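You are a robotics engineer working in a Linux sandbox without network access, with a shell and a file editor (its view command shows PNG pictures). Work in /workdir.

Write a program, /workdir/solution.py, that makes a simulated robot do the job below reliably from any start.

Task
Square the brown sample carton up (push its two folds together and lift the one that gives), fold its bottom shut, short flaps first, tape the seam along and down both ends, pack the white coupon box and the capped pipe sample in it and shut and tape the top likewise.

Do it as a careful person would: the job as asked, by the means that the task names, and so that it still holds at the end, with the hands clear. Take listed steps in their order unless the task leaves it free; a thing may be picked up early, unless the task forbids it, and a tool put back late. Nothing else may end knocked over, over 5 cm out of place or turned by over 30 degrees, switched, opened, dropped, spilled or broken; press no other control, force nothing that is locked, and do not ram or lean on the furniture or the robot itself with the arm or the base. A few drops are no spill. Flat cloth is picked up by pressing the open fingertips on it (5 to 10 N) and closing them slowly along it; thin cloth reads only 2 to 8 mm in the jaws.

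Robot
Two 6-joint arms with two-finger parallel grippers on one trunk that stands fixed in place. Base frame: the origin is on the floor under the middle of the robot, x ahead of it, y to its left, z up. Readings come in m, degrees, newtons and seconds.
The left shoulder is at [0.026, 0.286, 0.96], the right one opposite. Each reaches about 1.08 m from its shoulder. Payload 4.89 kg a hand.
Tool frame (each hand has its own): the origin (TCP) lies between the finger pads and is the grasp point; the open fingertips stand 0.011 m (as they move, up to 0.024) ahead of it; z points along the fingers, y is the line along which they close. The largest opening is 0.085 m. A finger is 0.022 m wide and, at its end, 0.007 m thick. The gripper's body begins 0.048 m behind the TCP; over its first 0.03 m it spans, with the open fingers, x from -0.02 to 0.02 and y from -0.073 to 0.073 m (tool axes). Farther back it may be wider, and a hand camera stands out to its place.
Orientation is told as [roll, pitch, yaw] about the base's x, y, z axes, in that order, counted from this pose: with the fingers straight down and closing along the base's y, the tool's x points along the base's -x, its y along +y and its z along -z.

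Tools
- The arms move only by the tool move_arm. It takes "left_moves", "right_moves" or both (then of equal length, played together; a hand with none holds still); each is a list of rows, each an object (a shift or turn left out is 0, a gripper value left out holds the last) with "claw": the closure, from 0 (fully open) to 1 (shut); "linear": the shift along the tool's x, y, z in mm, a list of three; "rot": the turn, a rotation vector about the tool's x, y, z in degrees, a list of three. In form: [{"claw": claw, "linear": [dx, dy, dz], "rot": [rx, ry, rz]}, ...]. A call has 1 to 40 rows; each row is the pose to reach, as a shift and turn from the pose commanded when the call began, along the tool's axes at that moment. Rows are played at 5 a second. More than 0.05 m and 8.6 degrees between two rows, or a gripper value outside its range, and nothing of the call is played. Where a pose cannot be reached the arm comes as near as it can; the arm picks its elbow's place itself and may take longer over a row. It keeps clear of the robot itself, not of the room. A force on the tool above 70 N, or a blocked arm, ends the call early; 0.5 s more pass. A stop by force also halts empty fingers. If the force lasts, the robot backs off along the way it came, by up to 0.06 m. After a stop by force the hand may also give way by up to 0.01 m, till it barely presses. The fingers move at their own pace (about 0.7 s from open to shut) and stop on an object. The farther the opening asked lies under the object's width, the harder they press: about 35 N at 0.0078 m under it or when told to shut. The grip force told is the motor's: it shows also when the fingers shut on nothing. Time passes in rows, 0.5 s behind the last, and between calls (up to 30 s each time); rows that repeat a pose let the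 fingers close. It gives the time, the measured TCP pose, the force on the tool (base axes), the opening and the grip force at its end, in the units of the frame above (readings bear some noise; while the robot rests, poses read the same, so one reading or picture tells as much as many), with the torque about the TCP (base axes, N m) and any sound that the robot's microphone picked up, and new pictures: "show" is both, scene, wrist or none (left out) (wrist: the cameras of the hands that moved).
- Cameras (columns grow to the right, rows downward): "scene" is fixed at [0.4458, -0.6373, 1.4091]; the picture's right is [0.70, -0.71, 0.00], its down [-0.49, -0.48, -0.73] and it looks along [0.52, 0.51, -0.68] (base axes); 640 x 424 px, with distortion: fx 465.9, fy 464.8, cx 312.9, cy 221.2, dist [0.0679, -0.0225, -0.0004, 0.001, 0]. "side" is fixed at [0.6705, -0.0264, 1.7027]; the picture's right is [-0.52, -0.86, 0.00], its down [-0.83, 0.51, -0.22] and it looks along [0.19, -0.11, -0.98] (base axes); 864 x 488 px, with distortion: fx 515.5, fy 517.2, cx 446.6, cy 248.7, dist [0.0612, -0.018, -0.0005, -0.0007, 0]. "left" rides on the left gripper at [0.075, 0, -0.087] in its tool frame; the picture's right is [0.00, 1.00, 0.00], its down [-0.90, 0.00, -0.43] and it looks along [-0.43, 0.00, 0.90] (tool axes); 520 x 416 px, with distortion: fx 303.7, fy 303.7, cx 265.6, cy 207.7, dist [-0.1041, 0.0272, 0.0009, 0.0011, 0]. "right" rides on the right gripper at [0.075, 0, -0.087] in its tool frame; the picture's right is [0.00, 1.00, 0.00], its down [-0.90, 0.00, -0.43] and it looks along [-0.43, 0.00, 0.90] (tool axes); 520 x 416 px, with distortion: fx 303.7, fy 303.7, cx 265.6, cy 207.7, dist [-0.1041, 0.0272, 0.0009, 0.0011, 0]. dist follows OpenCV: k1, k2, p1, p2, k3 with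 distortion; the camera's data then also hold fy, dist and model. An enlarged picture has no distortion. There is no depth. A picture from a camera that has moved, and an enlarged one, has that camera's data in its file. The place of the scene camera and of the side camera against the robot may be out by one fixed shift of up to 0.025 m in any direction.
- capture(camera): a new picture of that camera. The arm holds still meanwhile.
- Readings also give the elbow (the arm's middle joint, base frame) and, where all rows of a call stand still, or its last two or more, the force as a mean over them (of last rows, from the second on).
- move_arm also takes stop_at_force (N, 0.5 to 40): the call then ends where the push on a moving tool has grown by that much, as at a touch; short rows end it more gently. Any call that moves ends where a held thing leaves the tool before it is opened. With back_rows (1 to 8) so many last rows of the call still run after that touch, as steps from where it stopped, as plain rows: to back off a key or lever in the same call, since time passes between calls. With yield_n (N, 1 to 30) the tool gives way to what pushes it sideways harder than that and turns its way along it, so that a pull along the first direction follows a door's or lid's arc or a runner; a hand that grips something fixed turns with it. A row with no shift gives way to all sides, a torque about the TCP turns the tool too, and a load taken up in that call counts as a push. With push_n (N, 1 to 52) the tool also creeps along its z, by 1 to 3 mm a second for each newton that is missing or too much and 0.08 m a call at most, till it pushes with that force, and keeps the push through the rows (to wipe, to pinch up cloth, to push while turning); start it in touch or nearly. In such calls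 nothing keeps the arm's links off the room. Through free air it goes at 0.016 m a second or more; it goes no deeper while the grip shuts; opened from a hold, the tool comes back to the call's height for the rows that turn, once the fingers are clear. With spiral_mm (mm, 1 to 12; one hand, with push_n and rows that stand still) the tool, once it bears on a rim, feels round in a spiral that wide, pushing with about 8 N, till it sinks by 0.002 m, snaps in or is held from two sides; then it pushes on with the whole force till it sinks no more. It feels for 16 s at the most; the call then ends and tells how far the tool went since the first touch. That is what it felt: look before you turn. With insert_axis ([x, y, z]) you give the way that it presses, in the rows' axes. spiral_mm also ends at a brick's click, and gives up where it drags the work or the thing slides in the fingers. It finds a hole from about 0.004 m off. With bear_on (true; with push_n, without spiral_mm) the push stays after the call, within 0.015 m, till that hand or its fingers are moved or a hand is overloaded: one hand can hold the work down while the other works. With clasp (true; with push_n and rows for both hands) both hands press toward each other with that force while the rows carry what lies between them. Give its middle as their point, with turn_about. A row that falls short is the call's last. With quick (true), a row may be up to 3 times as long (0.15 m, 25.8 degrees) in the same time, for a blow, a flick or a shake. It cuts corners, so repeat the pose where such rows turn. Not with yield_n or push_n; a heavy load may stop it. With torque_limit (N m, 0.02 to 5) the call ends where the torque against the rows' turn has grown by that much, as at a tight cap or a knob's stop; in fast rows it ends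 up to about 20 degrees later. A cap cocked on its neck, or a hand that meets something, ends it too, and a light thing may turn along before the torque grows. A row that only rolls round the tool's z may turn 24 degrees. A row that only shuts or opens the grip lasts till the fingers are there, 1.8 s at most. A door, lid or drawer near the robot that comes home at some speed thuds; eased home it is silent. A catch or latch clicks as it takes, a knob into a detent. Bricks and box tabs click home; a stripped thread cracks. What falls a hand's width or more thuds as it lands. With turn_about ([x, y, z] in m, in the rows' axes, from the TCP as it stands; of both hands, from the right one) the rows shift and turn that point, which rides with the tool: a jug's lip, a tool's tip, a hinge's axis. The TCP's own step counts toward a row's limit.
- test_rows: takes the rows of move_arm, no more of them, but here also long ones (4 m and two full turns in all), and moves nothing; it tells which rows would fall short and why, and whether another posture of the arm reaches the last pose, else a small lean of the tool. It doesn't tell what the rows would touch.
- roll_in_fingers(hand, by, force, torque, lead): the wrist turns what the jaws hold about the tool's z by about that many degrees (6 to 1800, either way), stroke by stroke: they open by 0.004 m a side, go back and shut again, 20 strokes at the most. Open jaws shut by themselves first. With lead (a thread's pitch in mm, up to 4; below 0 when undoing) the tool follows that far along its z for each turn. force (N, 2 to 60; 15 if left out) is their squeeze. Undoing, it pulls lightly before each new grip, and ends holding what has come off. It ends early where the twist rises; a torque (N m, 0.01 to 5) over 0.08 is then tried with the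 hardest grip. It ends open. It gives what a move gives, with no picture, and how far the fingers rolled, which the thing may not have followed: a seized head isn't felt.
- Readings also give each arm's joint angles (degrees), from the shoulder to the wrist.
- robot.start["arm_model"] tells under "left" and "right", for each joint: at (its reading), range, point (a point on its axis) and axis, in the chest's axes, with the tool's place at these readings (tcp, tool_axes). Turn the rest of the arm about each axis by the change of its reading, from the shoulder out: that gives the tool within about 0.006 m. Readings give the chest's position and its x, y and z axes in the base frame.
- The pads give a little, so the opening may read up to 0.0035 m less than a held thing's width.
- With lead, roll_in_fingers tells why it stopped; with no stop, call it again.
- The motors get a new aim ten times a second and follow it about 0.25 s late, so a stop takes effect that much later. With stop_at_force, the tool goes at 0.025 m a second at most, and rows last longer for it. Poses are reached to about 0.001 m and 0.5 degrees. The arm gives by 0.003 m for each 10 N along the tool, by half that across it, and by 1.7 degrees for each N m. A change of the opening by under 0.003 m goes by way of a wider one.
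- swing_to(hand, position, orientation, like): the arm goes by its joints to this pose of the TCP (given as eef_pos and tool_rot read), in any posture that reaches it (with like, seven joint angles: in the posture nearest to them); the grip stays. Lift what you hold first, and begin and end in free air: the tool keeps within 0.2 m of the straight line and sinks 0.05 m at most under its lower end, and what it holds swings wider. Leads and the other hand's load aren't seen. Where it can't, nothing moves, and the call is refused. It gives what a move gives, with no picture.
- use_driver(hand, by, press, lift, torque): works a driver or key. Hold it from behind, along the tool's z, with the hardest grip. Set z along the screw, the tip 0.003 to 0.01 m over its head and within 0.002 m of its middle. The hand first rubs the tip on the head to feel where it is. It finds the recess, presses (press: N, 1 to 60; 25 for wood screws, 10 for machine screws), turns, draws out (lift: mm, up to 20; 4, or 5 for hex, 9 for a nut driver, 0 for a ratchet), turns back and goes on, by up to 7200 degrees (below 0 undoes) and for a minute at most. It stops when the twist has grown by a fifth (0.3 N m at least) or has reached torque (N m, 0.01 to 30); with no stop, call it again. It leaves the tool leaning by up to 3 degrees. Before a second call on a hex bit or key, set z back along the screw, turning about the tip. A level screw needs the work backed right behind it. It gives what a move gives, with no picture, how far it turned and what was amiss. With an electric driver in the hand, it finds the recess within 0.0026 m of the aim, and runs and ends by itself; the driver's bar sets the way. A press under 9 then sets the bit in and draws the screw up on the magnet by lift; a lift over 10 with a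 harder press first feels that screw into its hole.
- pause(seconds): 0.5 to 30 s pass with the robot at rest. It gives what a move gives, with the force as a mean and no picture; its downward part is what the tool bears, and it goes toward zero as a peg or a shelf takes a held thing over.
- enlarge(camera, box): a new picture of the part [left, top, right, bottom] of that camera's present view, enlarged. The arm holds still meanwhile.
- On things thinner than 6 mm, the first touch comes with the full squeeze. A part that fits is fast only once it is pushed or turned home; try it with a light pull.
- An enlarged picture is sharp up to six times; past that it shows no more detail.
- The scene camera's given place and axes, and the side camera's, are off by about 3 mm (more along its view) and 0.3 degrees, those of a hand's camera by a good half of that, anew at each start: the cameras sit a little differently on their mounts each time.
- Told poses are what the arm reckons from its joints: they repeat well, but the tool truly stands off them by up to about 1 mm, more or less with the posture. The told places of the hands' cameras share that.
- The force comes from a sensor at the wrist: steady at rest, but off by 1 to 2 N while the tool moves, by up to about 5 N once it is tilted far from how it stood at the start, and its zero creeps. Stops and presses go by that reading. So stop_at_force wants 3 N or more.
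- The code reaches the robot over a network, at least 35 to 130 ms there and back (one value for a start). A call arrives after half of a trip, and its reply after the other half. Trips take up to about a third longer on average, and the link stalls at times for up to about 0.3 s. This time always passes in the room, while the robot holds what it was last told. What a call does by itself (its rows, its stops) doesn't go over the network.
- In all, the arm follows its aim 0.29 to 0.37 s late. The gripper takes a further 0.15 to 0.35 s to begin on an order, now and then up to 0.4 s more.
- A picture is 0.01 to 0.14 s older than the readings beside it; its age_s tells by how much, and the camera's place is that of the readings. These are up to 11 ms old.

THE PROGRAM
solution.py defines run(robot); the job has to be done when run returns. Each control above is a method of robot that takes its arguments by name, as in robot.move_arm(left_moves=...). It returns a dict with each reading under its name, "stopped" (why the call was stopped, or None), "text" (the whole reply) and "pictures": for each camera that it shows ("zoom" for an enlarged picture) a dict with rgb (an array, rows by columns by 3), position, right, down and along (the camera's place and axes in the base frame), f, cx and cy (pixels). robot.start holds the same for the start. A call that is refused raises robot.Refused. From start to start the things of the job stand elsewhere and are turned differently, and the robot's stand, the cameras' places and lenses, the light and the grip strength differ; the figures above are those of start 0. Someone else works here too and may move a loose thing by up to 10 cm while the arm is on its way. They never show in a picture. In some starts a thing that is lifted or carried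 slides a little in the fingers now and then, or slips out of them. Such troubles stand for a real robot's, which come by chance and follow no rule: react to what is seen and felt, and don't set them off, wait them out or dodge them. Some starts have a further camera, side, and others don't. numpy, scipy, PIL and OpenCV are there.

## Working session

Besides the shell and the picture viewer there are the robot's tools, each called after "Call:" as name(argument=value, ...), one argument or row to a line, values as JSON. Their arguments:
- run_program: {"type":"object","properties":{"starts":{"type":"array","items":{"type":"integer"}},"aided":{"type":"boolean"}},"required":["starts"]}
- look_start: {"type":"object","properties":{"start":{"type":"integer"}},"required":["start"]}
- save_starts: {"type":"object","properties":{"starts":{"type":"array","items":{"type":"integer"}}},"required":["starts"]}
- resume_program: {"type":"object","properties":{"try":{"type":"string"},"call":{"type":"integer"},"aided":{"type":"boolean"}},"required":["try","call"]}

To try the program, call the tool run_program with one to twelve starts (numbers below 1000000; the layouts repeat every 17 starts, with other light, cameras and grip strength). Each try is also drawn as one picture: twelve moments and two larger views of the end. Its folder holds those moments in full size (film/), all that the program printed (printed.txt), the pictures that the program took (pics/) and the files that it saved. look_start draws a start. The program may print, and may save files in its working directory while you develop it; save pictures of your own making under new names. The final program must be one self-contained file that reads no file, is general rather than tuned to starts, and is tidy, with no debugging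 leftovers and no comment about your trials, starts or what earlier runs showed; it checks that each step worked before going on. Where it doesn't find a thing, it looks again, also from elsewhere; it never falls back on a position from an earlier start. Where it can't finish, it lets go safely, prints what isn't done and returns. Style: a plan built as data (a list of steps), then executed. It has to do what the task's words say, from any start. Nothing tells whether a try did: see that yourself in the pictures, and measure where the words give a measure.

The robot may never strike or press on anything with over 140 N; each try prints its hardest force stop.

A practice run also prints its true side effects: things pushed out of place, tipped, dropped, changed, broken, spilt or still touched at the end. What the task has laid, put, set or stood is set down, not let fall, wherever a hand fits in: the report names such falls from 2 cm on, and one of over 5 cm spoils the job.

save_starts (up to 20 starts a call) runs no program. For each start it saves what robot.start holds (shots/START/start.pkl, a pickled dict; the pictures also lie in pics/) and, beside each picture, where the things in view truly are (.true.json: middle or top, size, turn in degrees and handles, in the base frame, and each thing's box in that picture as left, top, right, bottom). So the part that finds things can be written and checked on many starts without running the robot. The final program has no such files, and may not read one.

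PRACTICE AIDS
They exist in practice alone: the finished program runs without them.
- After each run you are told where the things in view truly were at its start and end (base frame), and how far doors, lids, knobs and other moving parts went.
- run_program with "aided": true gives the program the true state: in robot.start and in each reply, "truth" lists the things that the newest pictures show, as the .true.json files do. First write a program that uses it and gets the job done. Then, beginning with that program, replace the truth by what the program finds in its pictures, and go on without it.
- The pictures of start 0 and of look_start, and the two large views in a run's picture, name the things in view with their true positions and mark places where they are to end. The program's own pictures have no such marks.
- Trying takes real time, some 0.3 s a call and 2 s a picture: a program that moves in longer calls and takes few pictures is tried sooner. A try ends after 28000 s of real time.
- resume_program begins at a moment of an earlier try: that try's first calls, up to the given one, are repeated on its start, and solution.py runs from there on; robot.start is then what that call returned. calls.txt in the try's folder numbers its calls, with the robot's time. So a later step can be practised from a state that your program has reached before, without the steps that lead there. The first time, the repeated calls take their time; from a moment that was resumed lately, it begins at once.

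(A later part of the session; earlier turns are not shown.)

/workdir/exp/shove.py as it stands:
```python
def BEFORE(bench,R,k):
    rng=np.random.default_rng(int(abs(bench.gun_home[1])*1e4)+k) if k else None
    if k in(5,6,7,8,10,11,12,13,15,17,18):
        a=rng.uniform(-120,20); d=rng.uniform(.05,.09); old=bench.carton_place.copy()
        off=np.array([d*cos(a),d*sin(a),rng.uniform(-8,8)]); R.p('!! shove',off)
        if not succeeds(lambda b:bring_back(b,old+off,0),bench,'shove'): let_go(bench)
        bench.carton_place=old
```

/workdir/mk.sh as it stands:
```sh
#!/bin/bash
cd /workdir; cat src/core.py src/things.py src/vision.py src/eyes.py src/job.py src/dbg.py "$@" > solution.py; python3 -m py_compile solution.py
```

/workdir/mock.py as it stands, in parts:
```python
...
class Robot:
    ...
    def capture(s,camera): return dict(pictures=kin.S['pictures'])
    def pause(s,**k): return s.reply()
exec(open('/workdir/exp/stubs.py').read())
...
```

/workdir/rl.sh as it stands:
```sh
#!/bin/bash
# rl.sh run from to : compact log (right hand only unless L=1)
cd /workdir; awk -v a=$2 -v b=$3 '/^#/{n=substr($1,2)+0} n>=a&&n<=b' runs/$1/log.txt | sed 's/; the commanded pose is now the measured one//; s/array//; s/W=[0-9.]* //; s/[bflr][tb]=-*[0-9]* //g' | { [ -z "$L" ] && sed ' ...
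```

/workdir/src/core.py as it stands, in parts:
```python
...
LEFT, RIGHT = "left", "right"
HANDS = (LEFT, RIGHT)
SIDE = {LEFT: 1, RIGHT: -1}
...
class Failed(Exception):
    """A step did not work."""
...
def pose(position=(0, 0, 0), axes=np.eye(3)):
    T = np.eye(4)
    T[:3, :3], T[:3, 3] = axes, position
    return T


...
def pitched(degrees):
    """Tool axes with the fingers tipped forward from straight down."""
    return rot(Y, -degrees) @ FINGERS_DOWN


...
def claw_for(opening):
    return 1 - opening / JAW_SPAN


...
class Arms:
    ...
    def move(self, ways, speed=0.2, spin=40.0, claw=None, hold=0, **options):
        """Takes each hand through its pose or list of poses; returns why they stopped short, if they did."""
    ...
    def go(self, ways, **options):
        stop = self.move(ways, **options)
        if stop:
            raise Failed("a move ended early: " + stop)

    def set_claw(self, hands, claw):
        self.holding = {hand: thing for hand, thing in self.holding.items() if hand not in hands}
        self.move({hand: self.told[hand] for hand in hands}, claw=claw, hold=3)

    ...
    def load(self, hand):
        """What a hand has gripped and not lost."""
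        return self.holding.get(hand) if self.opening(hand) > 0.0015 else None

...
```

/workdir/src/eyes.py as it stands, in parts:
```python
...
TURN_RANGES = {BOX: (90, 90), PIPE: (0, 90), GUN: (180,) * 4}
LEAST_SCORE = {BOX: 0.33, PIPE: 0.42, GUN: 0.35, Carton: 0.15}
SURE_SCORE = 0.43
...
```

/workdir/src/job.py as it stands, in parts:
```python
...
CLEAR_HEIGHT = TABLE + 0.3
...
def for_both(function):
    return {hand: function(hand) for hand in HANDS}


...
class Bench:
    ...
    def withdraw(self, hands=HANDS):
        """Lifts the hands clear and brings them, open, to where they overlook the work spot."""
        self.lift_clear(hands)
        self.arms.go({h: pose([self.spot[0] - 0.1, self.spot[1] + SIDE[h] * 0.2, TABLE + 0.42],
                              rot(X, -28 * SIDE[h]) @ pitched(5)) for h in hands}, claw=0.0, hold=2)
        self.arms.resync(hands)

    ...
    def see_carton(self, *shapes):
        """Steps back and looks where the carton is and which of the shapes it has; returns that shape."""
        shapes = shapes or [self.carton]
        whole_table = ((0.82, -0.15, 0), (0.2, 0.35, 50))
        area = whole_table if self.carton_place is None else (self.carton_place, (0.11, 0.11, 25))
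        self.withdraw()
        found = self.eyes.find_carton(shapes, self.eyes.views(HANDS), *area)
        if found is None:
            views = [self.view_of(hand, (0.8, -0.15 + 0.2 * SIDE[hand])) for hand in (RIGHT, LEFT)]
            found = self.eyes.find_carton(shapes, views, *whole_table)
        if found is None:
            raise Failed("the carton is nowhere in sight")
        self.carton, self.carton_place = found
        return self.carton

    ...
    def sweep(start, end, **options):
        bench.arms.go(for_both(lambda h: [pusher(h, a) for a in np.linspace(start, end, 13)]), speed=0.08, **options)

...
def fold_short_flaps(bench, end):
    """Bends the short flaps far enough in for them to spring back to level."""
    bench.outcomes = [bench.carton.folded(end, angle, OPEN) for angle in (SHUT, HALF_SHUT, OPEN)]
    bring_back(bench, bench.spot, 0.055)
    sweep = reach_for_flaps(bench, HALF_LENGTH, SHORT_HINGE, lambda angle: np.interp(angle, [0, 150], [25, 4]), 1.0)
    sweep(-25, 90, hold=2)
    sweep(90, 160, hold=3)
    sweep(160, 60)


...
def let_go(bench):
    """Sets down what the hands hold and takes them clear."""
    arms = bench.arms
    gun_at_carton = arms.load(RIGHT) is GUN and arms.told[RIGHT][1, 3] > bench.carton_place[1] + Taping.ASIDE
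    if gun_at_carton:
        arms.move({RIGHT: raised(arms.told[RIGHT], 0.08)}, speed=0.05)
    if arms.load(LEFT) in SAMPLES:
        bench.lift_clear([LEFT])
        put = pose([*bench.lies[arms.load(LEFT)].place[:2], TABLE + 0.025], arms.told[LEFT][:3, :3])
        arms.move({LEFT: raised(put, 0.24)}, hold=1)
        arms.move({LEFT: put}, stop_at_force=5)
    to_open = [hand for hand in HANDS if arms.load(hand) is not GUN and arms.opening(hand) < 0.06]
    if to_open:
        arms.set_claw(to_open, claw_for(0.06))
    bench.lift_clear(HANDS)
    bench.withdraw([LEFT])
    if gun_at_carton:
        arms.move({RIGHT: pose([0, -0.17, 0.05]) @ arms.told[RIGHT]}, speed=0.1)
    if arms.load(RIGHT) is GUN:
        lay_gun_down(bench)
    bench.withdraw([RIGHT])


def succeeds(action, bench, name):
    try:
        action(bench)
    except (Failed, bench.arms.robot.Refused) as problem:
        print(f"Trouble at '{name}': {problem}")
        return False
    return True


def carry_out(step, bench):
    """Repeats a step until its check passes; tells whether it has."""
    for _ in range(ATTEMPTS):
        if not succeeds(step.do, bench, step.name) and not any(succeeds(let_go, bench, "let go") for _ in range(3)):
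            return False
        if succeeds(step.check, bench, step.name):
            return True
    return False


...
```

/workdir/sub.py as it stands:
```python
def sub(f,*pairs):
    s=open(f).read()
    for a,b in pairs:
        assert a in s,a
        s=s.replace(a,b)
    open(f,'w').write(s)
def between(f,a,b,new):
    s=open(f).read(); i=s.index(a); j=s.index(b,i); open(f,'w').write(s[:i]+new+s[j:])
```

Call:
run_program(
  starts=[22,24],
  aided=true,
)

```text
start 22: the program ran to its end; ended at 1663 s after 705 calls; force stops 0; side effects: none; picture: runs/041_start22/film.png
truly, at the start (base frame, m): brown sample carton middle [0.765, -0.081, 0.742], turned -55.0 degrees; white coupon box middle [0.888, 0.122, 0.756], turned -102.0 degrees; brown sample carton inside top [0.729, -0.106, 0.818], turned -55.0 degrees; capped pipe sample middle [0.744, 0.186, 0.762], turned -25.0 degrees; brown sample carton back bottom flap middle [0.777, -0.255, 0.751], turned to 0.0 degrees (shut 90.0, open 0.0); brown sample carton front bottom flap middle [0.692, -0.131, 0.742], turned to 0.0 degrees (shut 90.0, open 0.0); brown sample carton left bottom flap middle [0.676, -0.1, 0.748], turned to 0.0 degrees (shut 90.0, open 0.0); brown sample carton back wall middle [0.851, -0.204, 0.751], turned to 178.0 degrees (shut 90.0, open 0.0); brown sample carton left wall middle [0.745, -0.052, 0.748], turned to 2.0 degrees (shut 90.0, open 0.0); brown sample carton left top flap middle [0.815, -0.004, 0.748], turned to 0.0 degrees (shut 90.0, open 0.0); brown sample carton back top flap middle [0.924, -0.154, 0.751], turned to 0.0 degrees (shut 90.0, open 0.0); brown sample carton front top flap middle [0.839, -0.03, 0.742], turned to 0.0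 degrees (shut 90.0, open 0.0); red tape gun middle [0.876, -0.468, 0.769], turned 26.0 degrees
truly, at the end (base frame, m): brown sample carton middle [0.723, 0.027, 0.792], turned 0.0 degrees; white coupon box middle [0.718, -0.085, 0.763], turned 180.0 degrees; brown sample carton inside top [0.723, -0.05, 0.748], turned 0.0 degrees; capped pipe sample middle [0.722, -0.011, 0.765], turned 167.0 degrees; brown sample carton back top flap middle [0.72, -0.089, 0.843], turned to 90.1 degrees (shut 90.0, open 0.0); brown sample carton front top flap middle [0.723, -0.011, 0.843], turned to 90.3 degrees (shut 90.0, open 0.0); brown sample carton left top flap middle [0.648, -0.05, 0.839], turned to 90.0 degrees (shut 90.0, open 0.0); brown sample carton back wall middle [0.72, -0.127, 0.792], turned to 89.3 degrees (shut 90.0, open 0.0); brown sample carton right top flap middle [0.795, -0.049, 0.839], turned to 90.0 degrees (shut 90.0, open 0.0); brown sample carton left wall middle [0.61, -0.05, 0.792], turned to 90.7 degrees (shut 90.0, open 0.0)
truly, parts that move: brown sample carton back bottom flap turns from 90 (shut) to 0 (open) degrees: 0 at the start, -1.5 to 90.3 on the way, 90 at the end; brown sample carton front bottom flap turns from 90 (shut) to 0 (open) degrees: 0 at the start, -1.2 to 90.3 on the way, 90 at the end; brown sample carton left bottom flap turns from 90 (shut) to 0 (open) degrees: 0 at the start, -8.2 to 162 on the way, 89.7 at the end; brown sample carton back wall turns from 90 (shut) to 0 (open) degrees: 178 at the start, 45 to 178 on the way, 89.3 at the end; brown sample carton left wall turns from 90 (shut) to 0 (open) degrees: 2 at the start, 2 to 135 on the way, 90.7 at the end; brown sample carton left top flap turns from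 90 (shut) to 0 (open) degrees: 0 at the start, -5.5 to 160.6 on the way, 90 at the end; brown sample carton back top flap turns from 90 (shut) to 0 (open) degrees: 0 at the start, -0.7 to 90.3 on the way, 90.1 at the end; brown sample carton front top flap turns from 90 (shut) to 0 (open) degrees: 0 at the start, -2.4 to 90.3 on the way, 90.3 at the end
("Trouble at 'fold the bottom's short flaps': the carton does not have the shape that it should",)
("Trouble at 'turn the bottom seam toward the robot': a move ended early: stopped in row 2 (left hand): the fo
("Trouble at 'turn the bottom seam toward the robot': the carton does not have the shape that it should",)
("Trouble at 'fold the bottom's long flaps': a move ended early: stopped in row 2 (right hand): the force on t
("Trouble at 'fold the bottom's long flaps': the carton does not have the shape that it should",)
("Trouble at 'tape the bottom': the left fingers find nothing firm to press on",)
("Trouble at 'tape the bottom': the carton does not have the shape that it should",)
("Trouble at 'tip the carton on its end': the carton does not have the shape that it should",)
("Trouble at 'tip the carton upright': a move ended early: stopped in row 2 (right hand): the force on the too
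("Trouble at 'tip the carton upright': the carton does not have the shape that it should",)
("Trouble at 'turn the carton crosswise': the left fingers stand 0.0000 m apart, not 0.0036 m",)
("Trouble at 'turn the carton crosswise': the carton does not have the shape that it should",)
("Trouble at 'pack the coupon box': a move ended early: stopped in row 2 (left hand): the force on the tool ch
("Trouble at 'pack the coupon box': the coupon box does not show in the carton",)
("Trouble at 'fold the top's short flaps': the carton does not have the shape that it should",)
("Trouble at 'tape the top': a move ended early: stopped in row 4 (right hand): the force on the tool changed 
("Trouble at 'tape the top': the carton does not have the shape that it should",)
('DONE',)

start 24: the program ran to its end; ended at 815 s after 358 calls; force stops 0; side effects: none; picture: runs/041_start24/film.png
truly, at the start (base frame, m): brown sample carton middle [0.804, -0.144, 0.742], turned -80.0 degrees; white coupon box middle [0.867, 0.025, 0.756], turned -179.0 degrees; brown sample carton inside top [0.76, -0.152, 0.818], turned -80.0 degrees; capped pipe sample middle [0.691, 0.097, 0.762], turned -112.0 degrees; brown sample carton back bottom flap middle [0.741, -0.307, 0.751], turned to 0.0 degrees (shut 90.0, open 0.0); red tape gun middle [0.813, -0.516, 0.769], turned 12.0 degrees; brown sample carton back wall middle [0.829, -0.292, 0.751], turned to 178.0 degrees (shut 90.0, open 0.0); brown sample carton front bottom flap middle [0.716, -0.159, 0.742], turned to 0.0 degrees (shut 90.0, open 0.0); brown sample carton left bottom flap middle [0.714, -0.124, 0.748], turned to 0.0 degrees (shut 90.0, open 0.0); brown sample carton back top flap middle [0.916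, -0.277, 0.751], turned to 0.0 degrees (shut 90.0, open 0.0); brown sample carton left wall middle [0.798, -0.11, 0.748], turned to 2.0 degrees (shut 90.0, open 0.0); brown sample carton front top flap middle [0.891, -0.129, 0.742], turned to 0.0 degrees (shut 90.0, open 0.0)
truly, at the end (base frame, m): white coupon box middle [0.806, 0.195, 0.756], turned 180.0 degrees; capped pipe sample middle [0.685, 0.194, 0.762], turned -102.0 degrees
truly, parts that move: brown sample carton back bottom flap turns from 90 (shut) to 0 (open) degrees: 0 at the start, 0 to 25.8 on the way, 23.2 at the end; brown sample carton back wall turns from 90 (shut) to 0 (open) degrees: 178 at the start, 45 to 178 on the way, 90.6 at the end; brown sample carton front bottom flap turns from 90 (shut) to 0 (open) degrees: 0 at the start, -0.3 to 21.7 on the way, 18.7 at the end; brown sample carton left bottom flap turns from 90 (shut) to 0 (open) degrees: 0 at the start, -2.2 to 152.8 on the way, 82.9 at the end; brown sample carton back top flap turns from 90 (shut) to 0 (open) degrees: 0 at the start, -0.4 to 1.5 on the way, 0.4 at the end; brown sample carton left wall turns from 90 (shut) to 0 (open) degrees: 2 at the start, 2 to 135 on the way, 89.4 at the end; brown sample carton front top flap turns from 90 (shut) to 0 (open) degrees: 0 at the start, -0.2 to 10.8 on the way, 1.3 at the end; brown sample carton left top flap turns from 90 (shut) to 0 (open) degrees: 0 at the start, 0 to 0 on the way, 0 at the end
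("Trouble at 'fold the bottom's short flaps': a move ended early: stopped in row 2 (right hand): the force on 
("Trouble at 'fold the bottom's short flaps': the carton does not have the shape that it should",)
("Trouble at 'turn the bottom seam toward the robot': the left fingers stand 0.0000 m apart, not 0.0036 m",)
("Trouble at 'turn the bottom seam toward the robot': the carton does not have the shape that it should",)
("Trouble at 'fold the bottom's long flaps': a move ended early: stopped in row 2 (right hand): the force on t
("Trouble at 'fold the bottom's long flaps': the carton does not have the shape that it should",)
("Trouble at 'fold the bottom's long flaps': a move ended early: stopped in row 10 (right hand): the force on 
("Trouble at 'fold the bottom's long flaps': the carton is nowhere in sight",)
("Trouble at 'fold the bottom's long flaps': the carton is nowhere in sight",)
("Trouble at 'fold the bottom's long flaps': the carton is nowhere in sight",)
("Trouble at 'fold the bottom's long flaps': the carton is nowhere in sight",)
("Trouble at 'fold the bottom's long flaps': the carton is nowhere in sight",)
("Trouble at 'fold the bottom's long flaps': the carton is nowhere in sight",)
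("Trouble at 'fold the bottom's long flaps': the carton is nowhere in sight",)
("Trouble at 'fold the bottom's long flaps': the carton is nowhere in sight",)
("Trouble at 'fold the bottom's long flaps': the carton is nowhere in sight",)
("Trouble at 'fold the bottom's long flaps': the carton is nowhere in sight",)
("Trouble at 'fold the bottom's long flaps': the carton is nowhere in sight",)
('FAILED', "fold the bottom's long flaps")
```

```bash
cd /workdir; n=$(grep "== 7 " runs/041_start24/log.txt | sed 's/.*@//'); L=1 ./rl.sh 041_start24 $((n+8)) $((n+62)) | cut -c1-160
```

```text
#164  L[727,72,1035] F[-0.1,0.5,0.7] o59.2 R[724,-172,1035] F[0.6,-0.8,-0.8] o60.1 C[790,-11,866] y180 t90
#165  L[727,72,1007] F[-0.1,0.7,0.2] o59.2 R[723,-172,1010] F[-0.6,-1.7,0.6] o59.2 | stopped in row 2 (right hand): touch C[790,-10,866] y180 t90
!! Trouble at 'fold the bottom's long flaps': a move ended early: stopped in row 2 (right hand): the force on the tool changed by as much as was asked; the comm
#166  L[728,72,1007] F[-0.3,0.6,0.2] o60.5 R[723,-172,1011] F[0.4,-0.5,-0.8] o59.5 C[792,-9,866] y180 t90
#167  L[727,72,1039] F[0.4,0.6,0.6] o60.5 R[724,-172,1040] F[1.0,-1.0,-1.1] o59.5 C[792,-9,866] y180 t90
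#168  L[727,72,1040] F[0.3,0.6,0.6] o60.5 C[792,-9,866] y180 t90
#169  L[635,150,1160] F[0.4,0.4,0.3] o85.2 C[792,-9,866] y180 t90
#170  R[724,-172,1041] F[0.8,-1.1,0.1] o59.5 C[792,-9,866] y180 t90
#171  R[635,-250,1162] F[0.6,-1.5,0.0] o85.2 C[792,-9,866] y180 t90
#172  L[635,150,1160] F[0.1,0.5,0.3] o85.2 R[635,-250,1161] F[0.6,-1.4,-0.1] o85.2 C[792,-9,866] y180 t90
#173  L[635,151,1160] F[0.3,0.3,0.7] o85.2 R[635,-250,1159] F[1.0,-0.5,-0.4] o85.2 C[792,-9,866] y180 t90
  look25 carton [ 0.789  -0.087  -0.5543] [0.12, 0.21] 90.0 (90.0, 0.0) (0.0, 0.0) err (([-2.3, -1.2, -0.5]), 180.0, 90) 0.5s
!! Trouble at 'fold the bottom's long flaps': the carton does not have the shape that it should
#176  L[788,43,1012] F[0.8,1.0,1.1] o55.3 R[784,-217,1011] F[0.5,-0.6,-1.7] o55.3 C[792,-9,866] y180 t90
#177  L[788,44,862] F[1.2,1.1,1.6] o55.3 R[784,-217,861] F[1.1,-0.7,-1.3] o55.3 C[792,-9,866] y180 t90
#178  L[788,13,862] F[1.7,13.3,1.7] o56.0 R[784,-186,861] F[0.1,-13.4,-2.5] o55.6 C[793,-10,866] y180 t90
#179  L[724,49,862] F[2.0,14.7,1.3] o56.0 R[721,-150,862] F[-0.2,-14.5,-2.1] o55.6 C[729,27,867] y-180 t90
#180  L[722,80,862] F[0.9,0.8,1.1] o55.3 R[721,-180,861] F[0.4,-0.5,-1.4] o55.3 C[727,27,866] y-180 t90
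#181  L[722,80,1040] F[1.4,1.4,0.9] o55.3 R[722,-180,1040] F[-0.1,-0.6,-1.8] o55.3 C[727,27,866] y-180 t90
#182  L[635,150,1161] F[0.5,0.8,0.3] o85.2 R[636,-250,1160] F[0.7,-0.6,-0.2] o85.2 C[727,27,866] y-180 t90
  look26 carton [ 0.725  -0.051  -0.5543] [0.2] 90.0 (90.0, 0.0) (0.0, 0.0) err (([-1.3, -1.2, -0.5]), -180.0, 90) 0.3s
#185  L[726,71,1036] F[0.1,1.1,0.4] o59.2 R[724,-173,1036] F[0.5,-0.6,-0.6] o59.2 C[727,27,866] y-180 t90
#186  L[726,71,976] F[0.0,0.9,0.5] o59.2 R[724,-173,976] F[0.6,-0.9,0.5] o59.2 C[727,27,866] y-180 t90
#187  L[727,22,983] F[-0.5,6.3,1.4] o59.5 R[726,-125,983] F[1.2,-6.7,-0.3] o59.5 | stopped in row 10 (right hand): touch C[729,23,867] y179 t90
!! Trouble at 'fold the bottom's long flaps': a move ended early: stopped in row 10 (right hand): the force on the tool changed by as much as was asked; the com
#188  L[728,22,983] F[0.1,5.0,0.5] o59.5 R[726,-125,983] F[0.0,-5.5,1.0] o60.1 C[730,23,866] y179 t90
#189  L[727,23,1040] F[-0.4,4.2,-0.1] o59.5 R[726,-125,1040] F[0.2,-4.3,-1.2] o59.5 C[690,26,913] y180 t92
#190  L[727,23,1040] F[0.0,4.3,0.0] o59.5 R[726,-125,1040] F[0.6,-4.9,-1.2] o59.5 C[690,26,913] y180 t92
#191  L[634,150,1159] F[0.3,0.2,0.7] o85.2 | heard: thud, thud C[393,154,2] y-11 t0
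#192  R[726,-124,1040] F[0.4,-1.8,0.1] o59.5 C[393,154,2] y-11 t0
#193  R[635,-250,1160] F[0.7,-0.6,-0.6] o85.2 C[393,154,2] y-11 t0
#194  L[634,149,1159] F[0.9,0.8,0.8] o85.2 R[635,-250,1160] F[1.0,-0.4,-0.8] o85.2 C[393,154,2] y-11 t0
#195  L[635,149,1160] F[0.3,0.4,0.4] o85.2 R[635,-250,1160] F[0.9,-0.3,-0.3] o85.2 C[393,154,2] y-11 t0
  look27 carton NONE [0.07, 0.08]
#198  R[635,-250,1160] F[0.9,-0.3,-0.2] o85.2 C[393,154,2] y-11 t0
#199  R[670,-351,1061] F[0.4,-0.3,0.6] o85.2 C[393,154,2] y-11 t0
#201  L[635,149,1160] F[0.1,0.9,0.8] o85.2 C[393,154,2] y-11 t0
#202  L[670,50,1060] F[0.3,-0.2,-0.2] o85.2 C[393,154,2] y-11 t0
  look29 carton NONE [0.04, 0.04]
!! Trouble at 'fold the bottom's long flaps': the carton is nowhere in sight
#204  L[726,72,1036] F[0.1,0.5,0.4] o59.2 R[724,-174,1036] F[0.8,-1.3,-0.2] o59.2 C[393,154,2] y-11 t0
#205  L[726,72,975] F[0.2,0.6,1.3] o59.2 R[724,-174,975] F[0.7,-1.0,-0.6] o59.2 C[393,154,2] y-11 t0
#206  L[725,-8,961] F[0.0,1.0,0.3] o59.2 R[725,-94,960] F[0.2,-0.9,-0.6] o59.2 C[393,154,2] y-11 t0
#207  L[725,-18,933] F[0.0,1.2,0.6] o59.2 R[725,-85,933] F[0.3,-0.7,-0.1] o59.2 C[393,154,2] y-11 t0
#208  L[726,21,984] F[-0.2,0.3,-0.1] o59.2 R[725,-124,984] F[0.5,-1.1,-0.3] o59.2 C[393,154,2] y-11 t0
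#209  L[726,20,1040] F[-0.3,0.5,0.3] o59.2 R[725,-123,1039] F[0.9,-0.8,-0.5] o59.2 C[393,154,2] y-11 t0
#210  L[635,150,1161] F[0.3,0.2,0.5] o85.2 R[636,-250,1161] F[0.7,-0.6,-0.5] o85.2 C[393,154,2] y-11 t0
  look30 carton NONE [0.06, 0.08]
#213  R[636,-250,1161] F[0.3,-0.1,-0.3] o85.2 C[393,154,2] y-11 t0
#214  R[670,-350,1060] F[0.6,0.0,0.0] o85.2 C[393,154,2] y-11 t0
#216  L[635,150,1161] F[0.1,0.0,0.4] o85.2 C[393,154,2] y-11 t0
```

View /workdir/runs/041_start24/film.png

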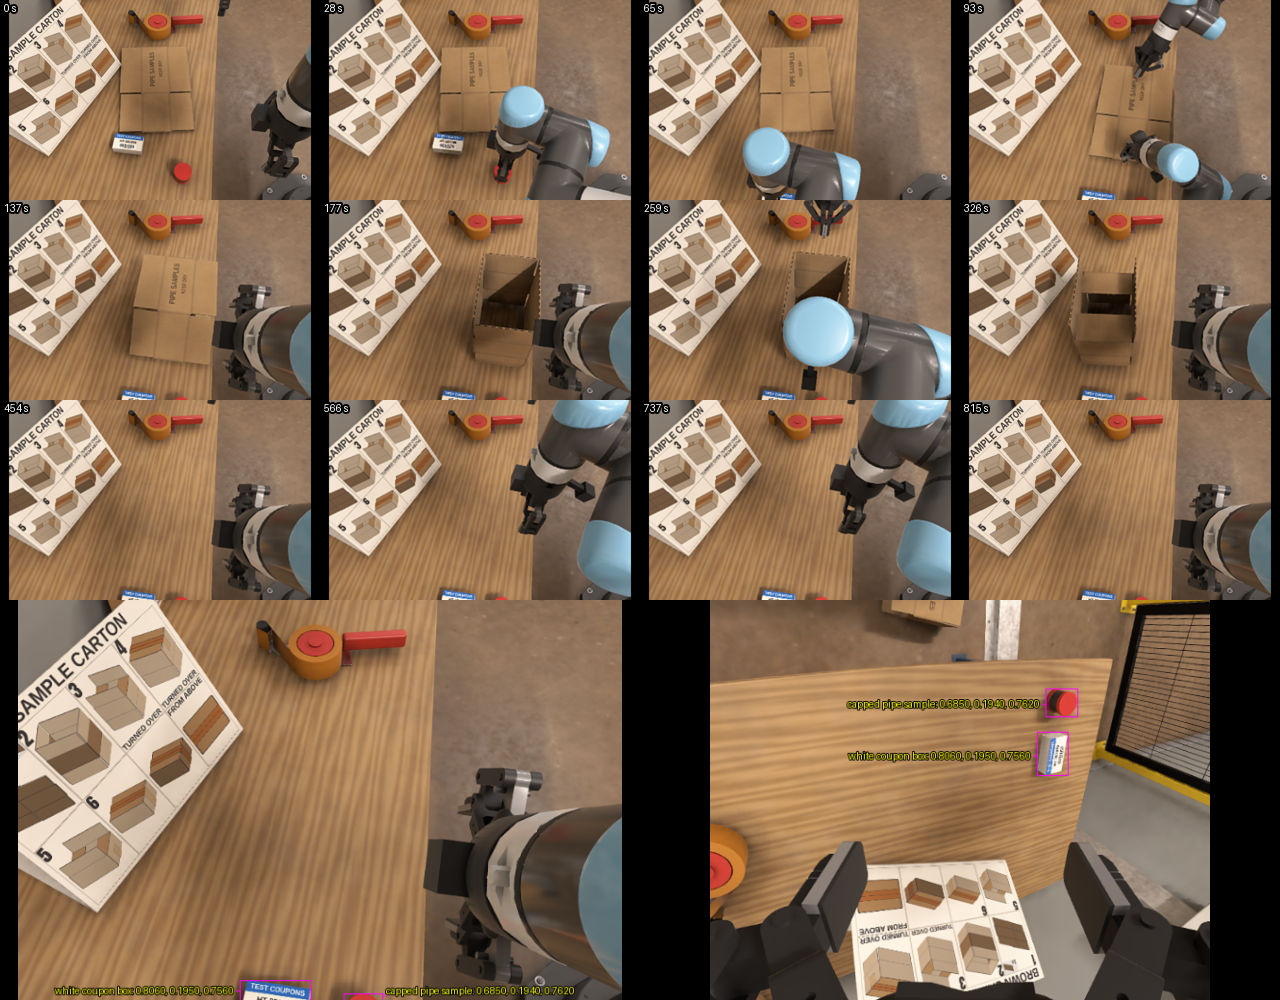

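```bash
cd /workdir && a=$(grep "== 5 " runs/041_start24/log.txt | sed 's/.*@//'); b=$(grep "== 6 " runs/041_start24/log.txt | sed 's/.*@//'); awk -v a=$((b-10)) -v b=$b '/^#/{n=substr($1,2)+0} n>=a&&n<=b' runs/041_start24/log.txt | cut -c1-170; cat runs/0{38,40,41}_*/log.txt | grep "look[0-9]* carton \[" | python3 -c "
import sys,re,collections,numpy as np
D=collections.defaultdict(list)
for l in sys.stdin:
    m=re.search(r'\] \[([\d., -]+)\] ([\d.]+) (\(.*?\) \(.*?\))',l); sc=sorted(map(float,m[1].split(',')))
    D[(min(float(m[2]),90)//24>0, float(m[2])==90,m[3])].append((sc[-1],sc[-1]-sc[-2] if len(sc)>1 else 9))
for k,v in D.items(): v=np.array(v); print(k,len(v),np.sort(v[:,0])[:3],np.median(v[:,0]),'margin',np.sort(v[:,1])[:4].round(2))
"; for d in runs/040_*; do awk '/^== (6|16) /{print p} /^#/{if($0~/[lr][bt]=/)p=$0}' $d/log.txt | grep -o "[lr][bt]=[0-9]*" | paste -sd' '; done
```

```text
#115  L[730,104,1039] F[0.0,0.5,0.6] o0.0 g26 R[734,-210,1038] F[0.7,-0.8,-0.2] o0.0 g25 W=89.3 bt=1 C[656,-50,866] y-89 t90
#116  L[730,104,980] F[0.3,0.8,1.2] o0.0 R[734,-210,978] F[0.3,-0.5,0.3] o0.0 W=89.3 bt=1 C[656,-50,866] y-89 t90
#117  L[731,10,942] F[0.2,2.0,3.6] o0.0 R[734,-116,942] F[1.2,-1.6,4.6] o0.0 W=88.4 lb=88 rb=88 C[656,-46,866] y-89 t90
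#118  L[730,30,890] F[0.3,-3.1,1.5] o0.0 R[734,-136,889] F[-0.3,1.6,2.4] o0.0 W=88.3 lb=153 rb=166 C[656,-46,866] y-89 t90
#119  L[731,20,968] F[-0.2,0.0,0.2] o0.0 R[733,-127,967] F[0.3,-0.6,-0.2] o0.0 W=88.1 lb=82 rb=90 C[656,-46,866] y-90 t90
#120  L[731,20,1040] F[0.3,0.3,-0.4] o0.0 R[734,-127,1039] F[0.6,-0.6,-0.3] o0.0 W=88.1 lb=82 rb=90 C[656,-46,866] y-90 t90
#121  L[634,150,1160] F[0.1,0.5,0.3] o85.2 R[635,-250,1160] F[0.9,-0.4,0.0] o85.2 W=88.1 lb=82 rb=90 C[656,-46,866] y-90 t90
  look20 carton [ 0.731  -0.051   0.5543] [0.25, 0.23, 0.22] 90.0 (90.0, 0.0) (0.0, 0.0) err (array([-1.8, -5.7, -0.5]), -90.0, 90) 0.6s
== 6 turn the bottom seam toward the robot @123
!! shove [0.0823 0.0175 5.529 ]
(False, False, '(0.0, 0.0) (0.0, 0.0)') 59 [0.32 0.33 0.33] 0.39 margin [9. 9. 9. 9.]
(True, False, '(0.0, 0.0) (0.0, 0.0)') 19 [0.26 0.26 0.27] 0.32 margin [0.01 0.01 0.01 0.02]
(True, True, '(0.0, 0.0) (0.0, 0.0)') 25 [0.18 0.21 0.24] 0.27 margin [0.03 0.03 0.11 0.12]
(True, True, '(90.0, 0.0) (0.0, 0.0)') 48 [0.19 0.2  0.21] 0.25 margin [0.02 0.02 0.02 0.02]
(True, True, '(90.0, 50.0) (0.0, 0.0)') 35 [0.21 0.21 0.22] 0.25 margin [0.02 0.03 0.03 0.03]
(True, True, '(90.0, 90.0) (0.0, 0.0)') 131 [0.22 0.23 0.23] 0.28 margin [0.07 0.11 0.11 0.12]
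(True, True, '(90.0, 90.0) (90.0, 0.0)') 35 [0.2  0.23 0.24] 0.26 margin [0.01 0.01 0.01 0.03]
(True, True, '(90.0, 90.0) (90.0, 50.0)') 25 [0.17 0.2  0.23] 0.26 margin [0.08 0.09 0.1  0.1 ]
(True, True, '(90.0, 90.0) (90.0, 90.0)') 40 [0.18 0.19 0.26] 0.35 margin [0.03 0.04 0.13 0.13]
(True, True, '(90.0, 90.0) (50, 0.0)') 1 [0.21] 0.21 margin [0.02]
lb=88 rb=85 lb=90 lt=86 rb=90 rt=85
lb=86 rb=87 lb=90 lt=85 rb=90 rt=86
lb=85 rb=86 lb=90 lt=86 rb=90 rt=85
lb=86 rb=86 lb=90 lt=86 rb=90 rt=86
lb=85 rb=86 lb=90 lt=86 rb=90 rt=84
lb=86 lt=1 rb=86 lb=90 lt=85 rb=90 rt=87
lb=87 rb=86 lb=90 lt=85 rb=90 rt=86
lb=88 rb=85 lb=90 lt=88 rb=90 rt=85
```

```bash
cd /workdir && python3 - <<'EOF'
from sub import *
sub('src/eyes.py',('Carton: 0.15','Carton: 0.12'))
sub('src/job.py',('''    sweep(90, 160, hold=3)
    sweep(160, 60)''','''    sweep(90, 164, hold=3)
    sweep(164, 60)'''),
('''        if found is None:
            raise Failed("the carton is nowhere''','''        if found is None:
            self.carton_place = None
            raise Failed("the carton is nowhere'''),
('''    """Repeats a step until its check passes; tells whether it has."""''','''    """Repeats a step until its check passes or the carton is lost; tells whether it has passed."""'''),
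('''            return True
    return False
''','''            return True
        if bench.carton_place is None:
            break
    return False
'''),
('''        arms.set_claw(to_open, claw_for(0.06))
''','''        arms.set_claw(to_open, claw_for(0.06))
    if not arms.load(RIGHT) and all(arms.told[hand][2, 3] < CLEAR_HEIGHT for hand in HANDS):
        arms.move(for_both(lambda h: pose(SIDE[h] * 0.02 * Y) @ arms.told[h]), stop_at_force=15)
'''))
EOF
cat > exp/leaf.py <<'EOF'
def BEFORE(bench,R,k):
    if k==1 and abs(bench.gun_home[2])<12:
        bench.arms.go({LEFT:pose([.62,0,1.12],pitched(40))},hold=2)
        cv2.imwrite('leaf.png',R.enlarge(camera='left',box=[0,0,520,330])['pictures']['zoom']['rgb'][::-1,::-1,::-1]); bench.withdraw()
EOF
./mk.sh exp/debug.py exp/leaf.py && sed -i 's/^    def pause/    def enlarge(s,**k): return dict(pictures=dict(zoom=kin.S["pictures"]["left"]))\n    def pause/' mock.py && python3 mock.py
```

```text
  reach right ['stand_up', 'go', 'move'] [ 0.5803 -0.2576  0.7921] 0.016
('DONE',)
mock calls 291
```

Call:
run_program(
  starts=[12,25,26,27,28,29,30,31,32,33,34,35],
  aided=true,
)

```text
start 12: the program ran to its end; ended at 920 s after 420 calls; force stops 0; side effects: none; picture: runs/042_start12/film.png
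truly, at the start (base frame, m): brown sample carton middle [0.809, -0.096, 0.742], turned -108.0 degrees; white coupon box middle [0.85, 0.141, 0.756], turned -101.0 degrees; brown sample carton inside top [0.767, -0.082, 0.818], turned -108.0 degrees; capped pipe sample middle [0.734, 0.128, 0.762], turned -92.0 degrees; brown sample carton back bottom flap middle [0.679, -0.211, 0.751], turned to 0.0 degrees (shut 90.0, open 0.0); brown sample carton back wall middle [0.763, -0.238, 0.751], turned to 178.0 degrees (shut 90.0, open 0.0); brown sample carton back top flap middle [0.848, -0.266, 0.751], turned to 0.0 degrees (shut 90.0, open 0.0); red tape gun middle [0.821, -0.478, 0.769], turned -1.0 degrees; brown sample carton front bottom flap middle [0.725, -0.068, 0.742], turned to 0.0 degrees (shut 90.0, open 0.0); brown sample carton left bottom flap middle [0.739, -0.036, 0.748], turned to 0.0 degrees (shut 90.0, open 0.0); brown sample carton left wall middle [0.82, -0.062, 0.748], turned to 2.0 degrees (shut 90.0, open 0.0); brown sample carton front top flap middle [0.894, -0.123, 0.742], turned to 0.0 degrees (shut 90.0, open 0.0); brown sample carton left top flap middle [0.901, -0.088, 0.748], turned to 0.0 degrees (shut 90.0, open 0.0)
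truly, at the end (base frame, m): brown sample carton middle [0.724, 0.025, 0.792], turned 2.0 degrees; white coupon box middle [0.726, -0.09, 0.763], turned -177.0 degrees; brown sample carton inside top [0.726, -0.051, 0.748], turned 2.0 degrees; capped pipe sample middle [0.725, -0.012, 0.765], turned 103.0 degrees; brown sample carton front top flap middle [0.725, -0.013, 0.843], turned to 90.3 degrees (shut 90.0, open 0.0); brown sample carton back top flap middle [0.73, -0.09, 0.843], turned to 90.1 degrees (shut 90.0, open 0.0); brown sample carton left top flap middle [0.654, -0.053, 0.839], turned to 90.1 degrees (shut 90.0, open 0.0); brown sample carton back wall middle [0.731, -0.128, 0.792], turned to 91.2 degrees (shut 90.0, open 0.0); brown sample carton right top flap middle [0.801, -0.05, 0.839], turned to 90.2 degrees (shut 90.0, open 0.0); brown sample carton left wall middle [0.615, -0.055, 0.792], turned to 88.8 degrees (shut 90.0, open 0.0)
truly, parts that move: brown sample carton back bottom flap turns from 90 (shut) to 0 (open) degrees: 0 at the start, 0 to 90.3 on the way, 90 at the end; brown sample carton back wall turns from 90 (shut) to 0 (open) degrees: 178 at the start, 45 to 178 on the way, 91.2 at the end; brown sample carton back top flap turns from 90 (shut) to 0 (open) degrees: 0 at the start, -0.2 to 90.3 on the way, 90.1 at the end; brown sample carton front bottom flap turns from 90 (shut) to 0 (open) degrees: 0 at the start, -0.1 to 90.3 on the way, 90 at the end; brown sample carton left bottom flap turns from 90 (shut) to 0 (open) degrees: 0 at the start, -2.2 to 161.8 on the way, 89.7 at the end; brown sample carton left wall turns from 90 (shut) to 0 (open) degrees: 2 at the start, 2 to 135 on the way, 88.8 at the end; brown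 sample carton front top flap turns from 90 (shut) to 0 (open) degrees: 0 at the start, -0.4 to 90.3 on the way, 90.3 at the end; brown sample carton left top flap turns from 90 (shut) to 0 (open) degrees: 0 at the start, 0 to 162.3 on the way, 90.1 at the end
('DONE',)

start 25: the program ran to its end; ended at 1026 s after 464 calls; force stops 0; side effects: none; picture: runs/042_start25/film.png
truly, at the start (base frame, m): brown sample carton middle [0.777, -0.087, 0.742], turned -112.0 degrees; white coupon box middle [0.692, 0.123, 0.756], turned -117.0 degrees; brown sample carton inside top [0.735, -0.071, 0.818], turned -112.0 degrees; capped pipe sample middle [0.913, 0.104, 0.762], turned 90.0 degrees; brown sample carton back bottom flap middle [0.639, -0.193, 0.751], turned to 0.0 degrees (shut 90.0, open 0.0); brown sample carton right bottom flap middle [0.629, -0.227, 0.744], turned to -0.0 degrees (shut 90.0, open 0.0); brown sample carton back wall middle [0.721, -0.226, 0.751], turned to 178.0 degrees (shut 90.0, open 0.0); brown sample carton right wall middle [0.708, -0.259, 0.744], turned to 2.0 degrees (shut 90.0, open 0.0); brown sample carton back top flap middle [0.803, -0.259, 0.751], turned to 0.0 degrees (shut 90.0, open 0.0); brown sample carton right top flap middle [0.787, -0.291, 0.744], turned to -0.0 degrees (shut 90.0, open 0.0); brown sample carton front bottom flap middle [0.694, -0.054, 0.742], turned to 0.0 degrees (shut 90.0, open 0.0); brown sample carton left bottom flap middle [0.711, -0.023, 0.748], turned to 0.0 degrees (shut 90.0, open 0.0); brown sample carton left wall middle [0.79, -0.055, 0.748], turned to 2.0 degrees (shut 90.0, open 0.0); red tape gun middle [0.839, -0.435, 0.769], turned 26.0 degrees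; brown sample carton front top flap middle [0.859, -0.12, 0.742], turned to 0.0 degrees (shut 90.0, open 0.0); brown sample carton left top flap middle [0.869, -0.086, 0.748], turned to 0.0 degrees (shut 90.0, open 0.0)
truly, at the end (base frame, m): brown sample carton middle [0.727, 0.022, 0.792], turned 2.0 degrees; white coupon box middle [0.729, -0.093, 0.763], turned 2.0 degrees; brown sample carton inside top [0.729, -0.055, 0.748], turned 2.0 degrees; capped pipe sample middle [0.727, -0.016, 0.765], turned -69.0 degrees; brown sample carton back top flap middle [0.731, -0.094, 0.843], turned to 90.1 degrees (shut 90.0, open 0.0); brown sample carton front top flap middle [0.728, -0.016, 0.843], turned to 90.4 degrees (shut 90.0, open 0.0); brown sample carton left top flap middle [0.656, -0.057, 0.839], turned to 90.8 degrees (shut 90.0, open 0.0); brown sample carton back wall middle [0.732, -0.132, 0.792], turned to 90.3 degrees (shut 90.0, open 0.0); brown sample carton right top flap middle [0.803, -0.053, 0.839], turned to 90.7 degrees (shut 90.0, open 0.0); brown sample carton left wall middle [0.617, -0.058, 0.792], turned to 89.7 degrees (shut 90.0, open 0.0)
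truly, parts that move: brown sample carton back bottom flap turns from 90 (shut) to 0 (open) degrees: 0 at the start, 0 to 90.4 on the way, 90 at the end; brown sample carton right bottom flap turns from 90 (shut) to 0 (open) degrees: -0 at the start, -1.1 to 160.7 on the way, 89.7 at the end; brown sample carton back wall turns from 90 (shut) to 0 (open) degrees: 178 at the start, 45 to 178 on the way, 90.3 at the end; brown sample carton right wall turns from 90 (shut) to 0 (open) degrees: 2 at the start, 2 to 135 on the way, 89.7 at the end; brown sample carton back top flap turns from 90 (shut) to 0 (open) degrees: 0 at the start, -0.3 to 90.6 on the way, 90.1 at the end; brown sample carton right top flap turns from 90 (shut) to 0 (open) degrees: -0 at the start, -0 to 162.9 on the way, 90.7 at the end; brown sample carton front bottom flap turns from 90 (shut) to 0 (open) degrees: 0 at the start, -0.4 to 90.4 on the way, 90 at the end; brown sample carton left bottom flap turns from 90 (shut) to 0 (open) degrees: 0 at the start, -2.6 to 167.5 on the way, 89.7 at the end
("Trouble at 'tape the top': no tape was heard coming off the roll",)
("Trouble at 'tape the top': the carton does not have the shape that it should",)
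('DONE',)

start 26: the program ran to its end; ended at 1146 s after 507 calls; force stops 0; side effects: none; picture: runs/042_start26/film.png
truly, at the start (base frame, m): brown sample carton middle [0.849, -0.163, 0.742], turned -103.0 degrees; white coupon box middle [0.785, 0.046, 0.756], turned -173.0 degrees; brown sample carton inside top [0.805, -0.153, 0.818], turned -103.0 degrees; capped pipe sample middle [0.803, 0.13, 0.762], turned -56.0 degrees; brown sample carton back bottom flap middle [0.729, -0.29, 0.751], turned to 0.0 degrees (shut 90.0, open 0.0); brown sample carton back wall middle [0.816, -0.309, 0.751], turned to 178.0 degrees (shut 90.0, open 0.0); brown sample carton front bottom flap middle [0.762, -0.144, 0.742], turned to 0.0 degrees (shut 90.0, open 0.0); brown sample carton left bottom flap middle [0.773, -0.11, 0.748], turned to 0.0 degrees (shut 90.0, open 0.0); brown sample carton back top flap middle [0.902, -0.329, 0.751], turned to 0.0 degrees (shut 90.0, open 0.0); brown sample carton left wall middle [0.856, -0.129, 0.748], turned to 2.0 degrees (shut 90.0, open 0.0); brown sample carton front top flap middle [0.935, -0.182, 0.742], turned to 0.0 degrees (shut 90.0, open 0.0); red tape gun middle [0.808, -0.608, 0.769], turned 22.0 degrees; brown sample carton left top flap middle [0.939, -0.147, 0.748], turned to 0.0 degrees (shut 90.0, open 0.0)
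truly, at the end (base frame, m): brown sample carton middle [0.725, 0.024, 0.792], turned 1.0 degrees; white coupon box middle [0.726, -0.084, 0.763], turned 1.0 degrees; brown sample carton inside top [0.726, -0.053, 0.748], turned 1.0 degrees; capped pipe sample middle [0.729, -0.016, 0.765], turned 148.0 degrees; brown sample carton front top flap middle [0.725, -0.014, 0.843], turned to 90.3 degrees (shut 90.0, open 0.0); brown sample carton back top flap middle [0.73, -0.091, 0.843], turned to 90.1 degrees (shut 90.0, open 0.0); brown sample carton left top flap middle [0.654, -0.052, 0.839], turned to 90.0 degrees (shut 90.0, open 0.0); brown sample carton back wall middle [0.731, -0.129, 0.792], turned to 91.7 degrees (shut 90.0, open 0.0); brown sample carton right top flap middle [0.802, -0.053, 0.839], turned to 90.1 degrees (shut 90.0, open 0.0); brown sample carton left wall middle [0.616, -0.054, 0.792], turned to 88.3 degrees (shut 90.0, open 0.0)
truly, parts that move: brown sample carton back bottom flap turns from 90 (shut) to 0 (open) degrees: 0 at the start, 0 to 90.3 on the way, 90 at the end; brown sample carton back wall turns from 90 (shut) to 0 (open) degrees: 178 at the start, 45 to 178 on the way, 91.7 at the end; brown sample carton front bottom flap turns from 90 (shut) to 0 (open) degrees: 0 at the start, -0.3 to 90.4 on the way, 90 at the end; brown sample carton left bottom flap turns from 90 (shut) to 0 (open) degrees: 0 at the start, -2.2 to 161.9 on the way, 89.7 at the end; brown sample carton back top flap turns from 90 (shut) to 0 (open) degrees: 0 at the start, 0 to 90.3 on the way, 90.1 at the end; brown sample carton left wall turns from 90 (shut) to 0 (open) degrees: 2 at the start, 2 to 135 on the way, 88.3 at the end; brown sample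 carton front top flap turns from 90 (shut) to 0 (open) degrees: 0 at the start, -0.3 to 90.4 on the way, 90.3 at the end; brown sample carton left top flap turns from 90 (shut) to 0 (open) degrees: 0 at the start, 0 to 163.5 on the way, 90 at the end
("Trouble at 'tape the bottom': the tape does not show all along the seam and down both ends",)
('DONE',)

start 27: the program ran to its end; ended at 909 s after 420 calls; force stops 0; side effects: none; picture: runs/042_start27/film.png
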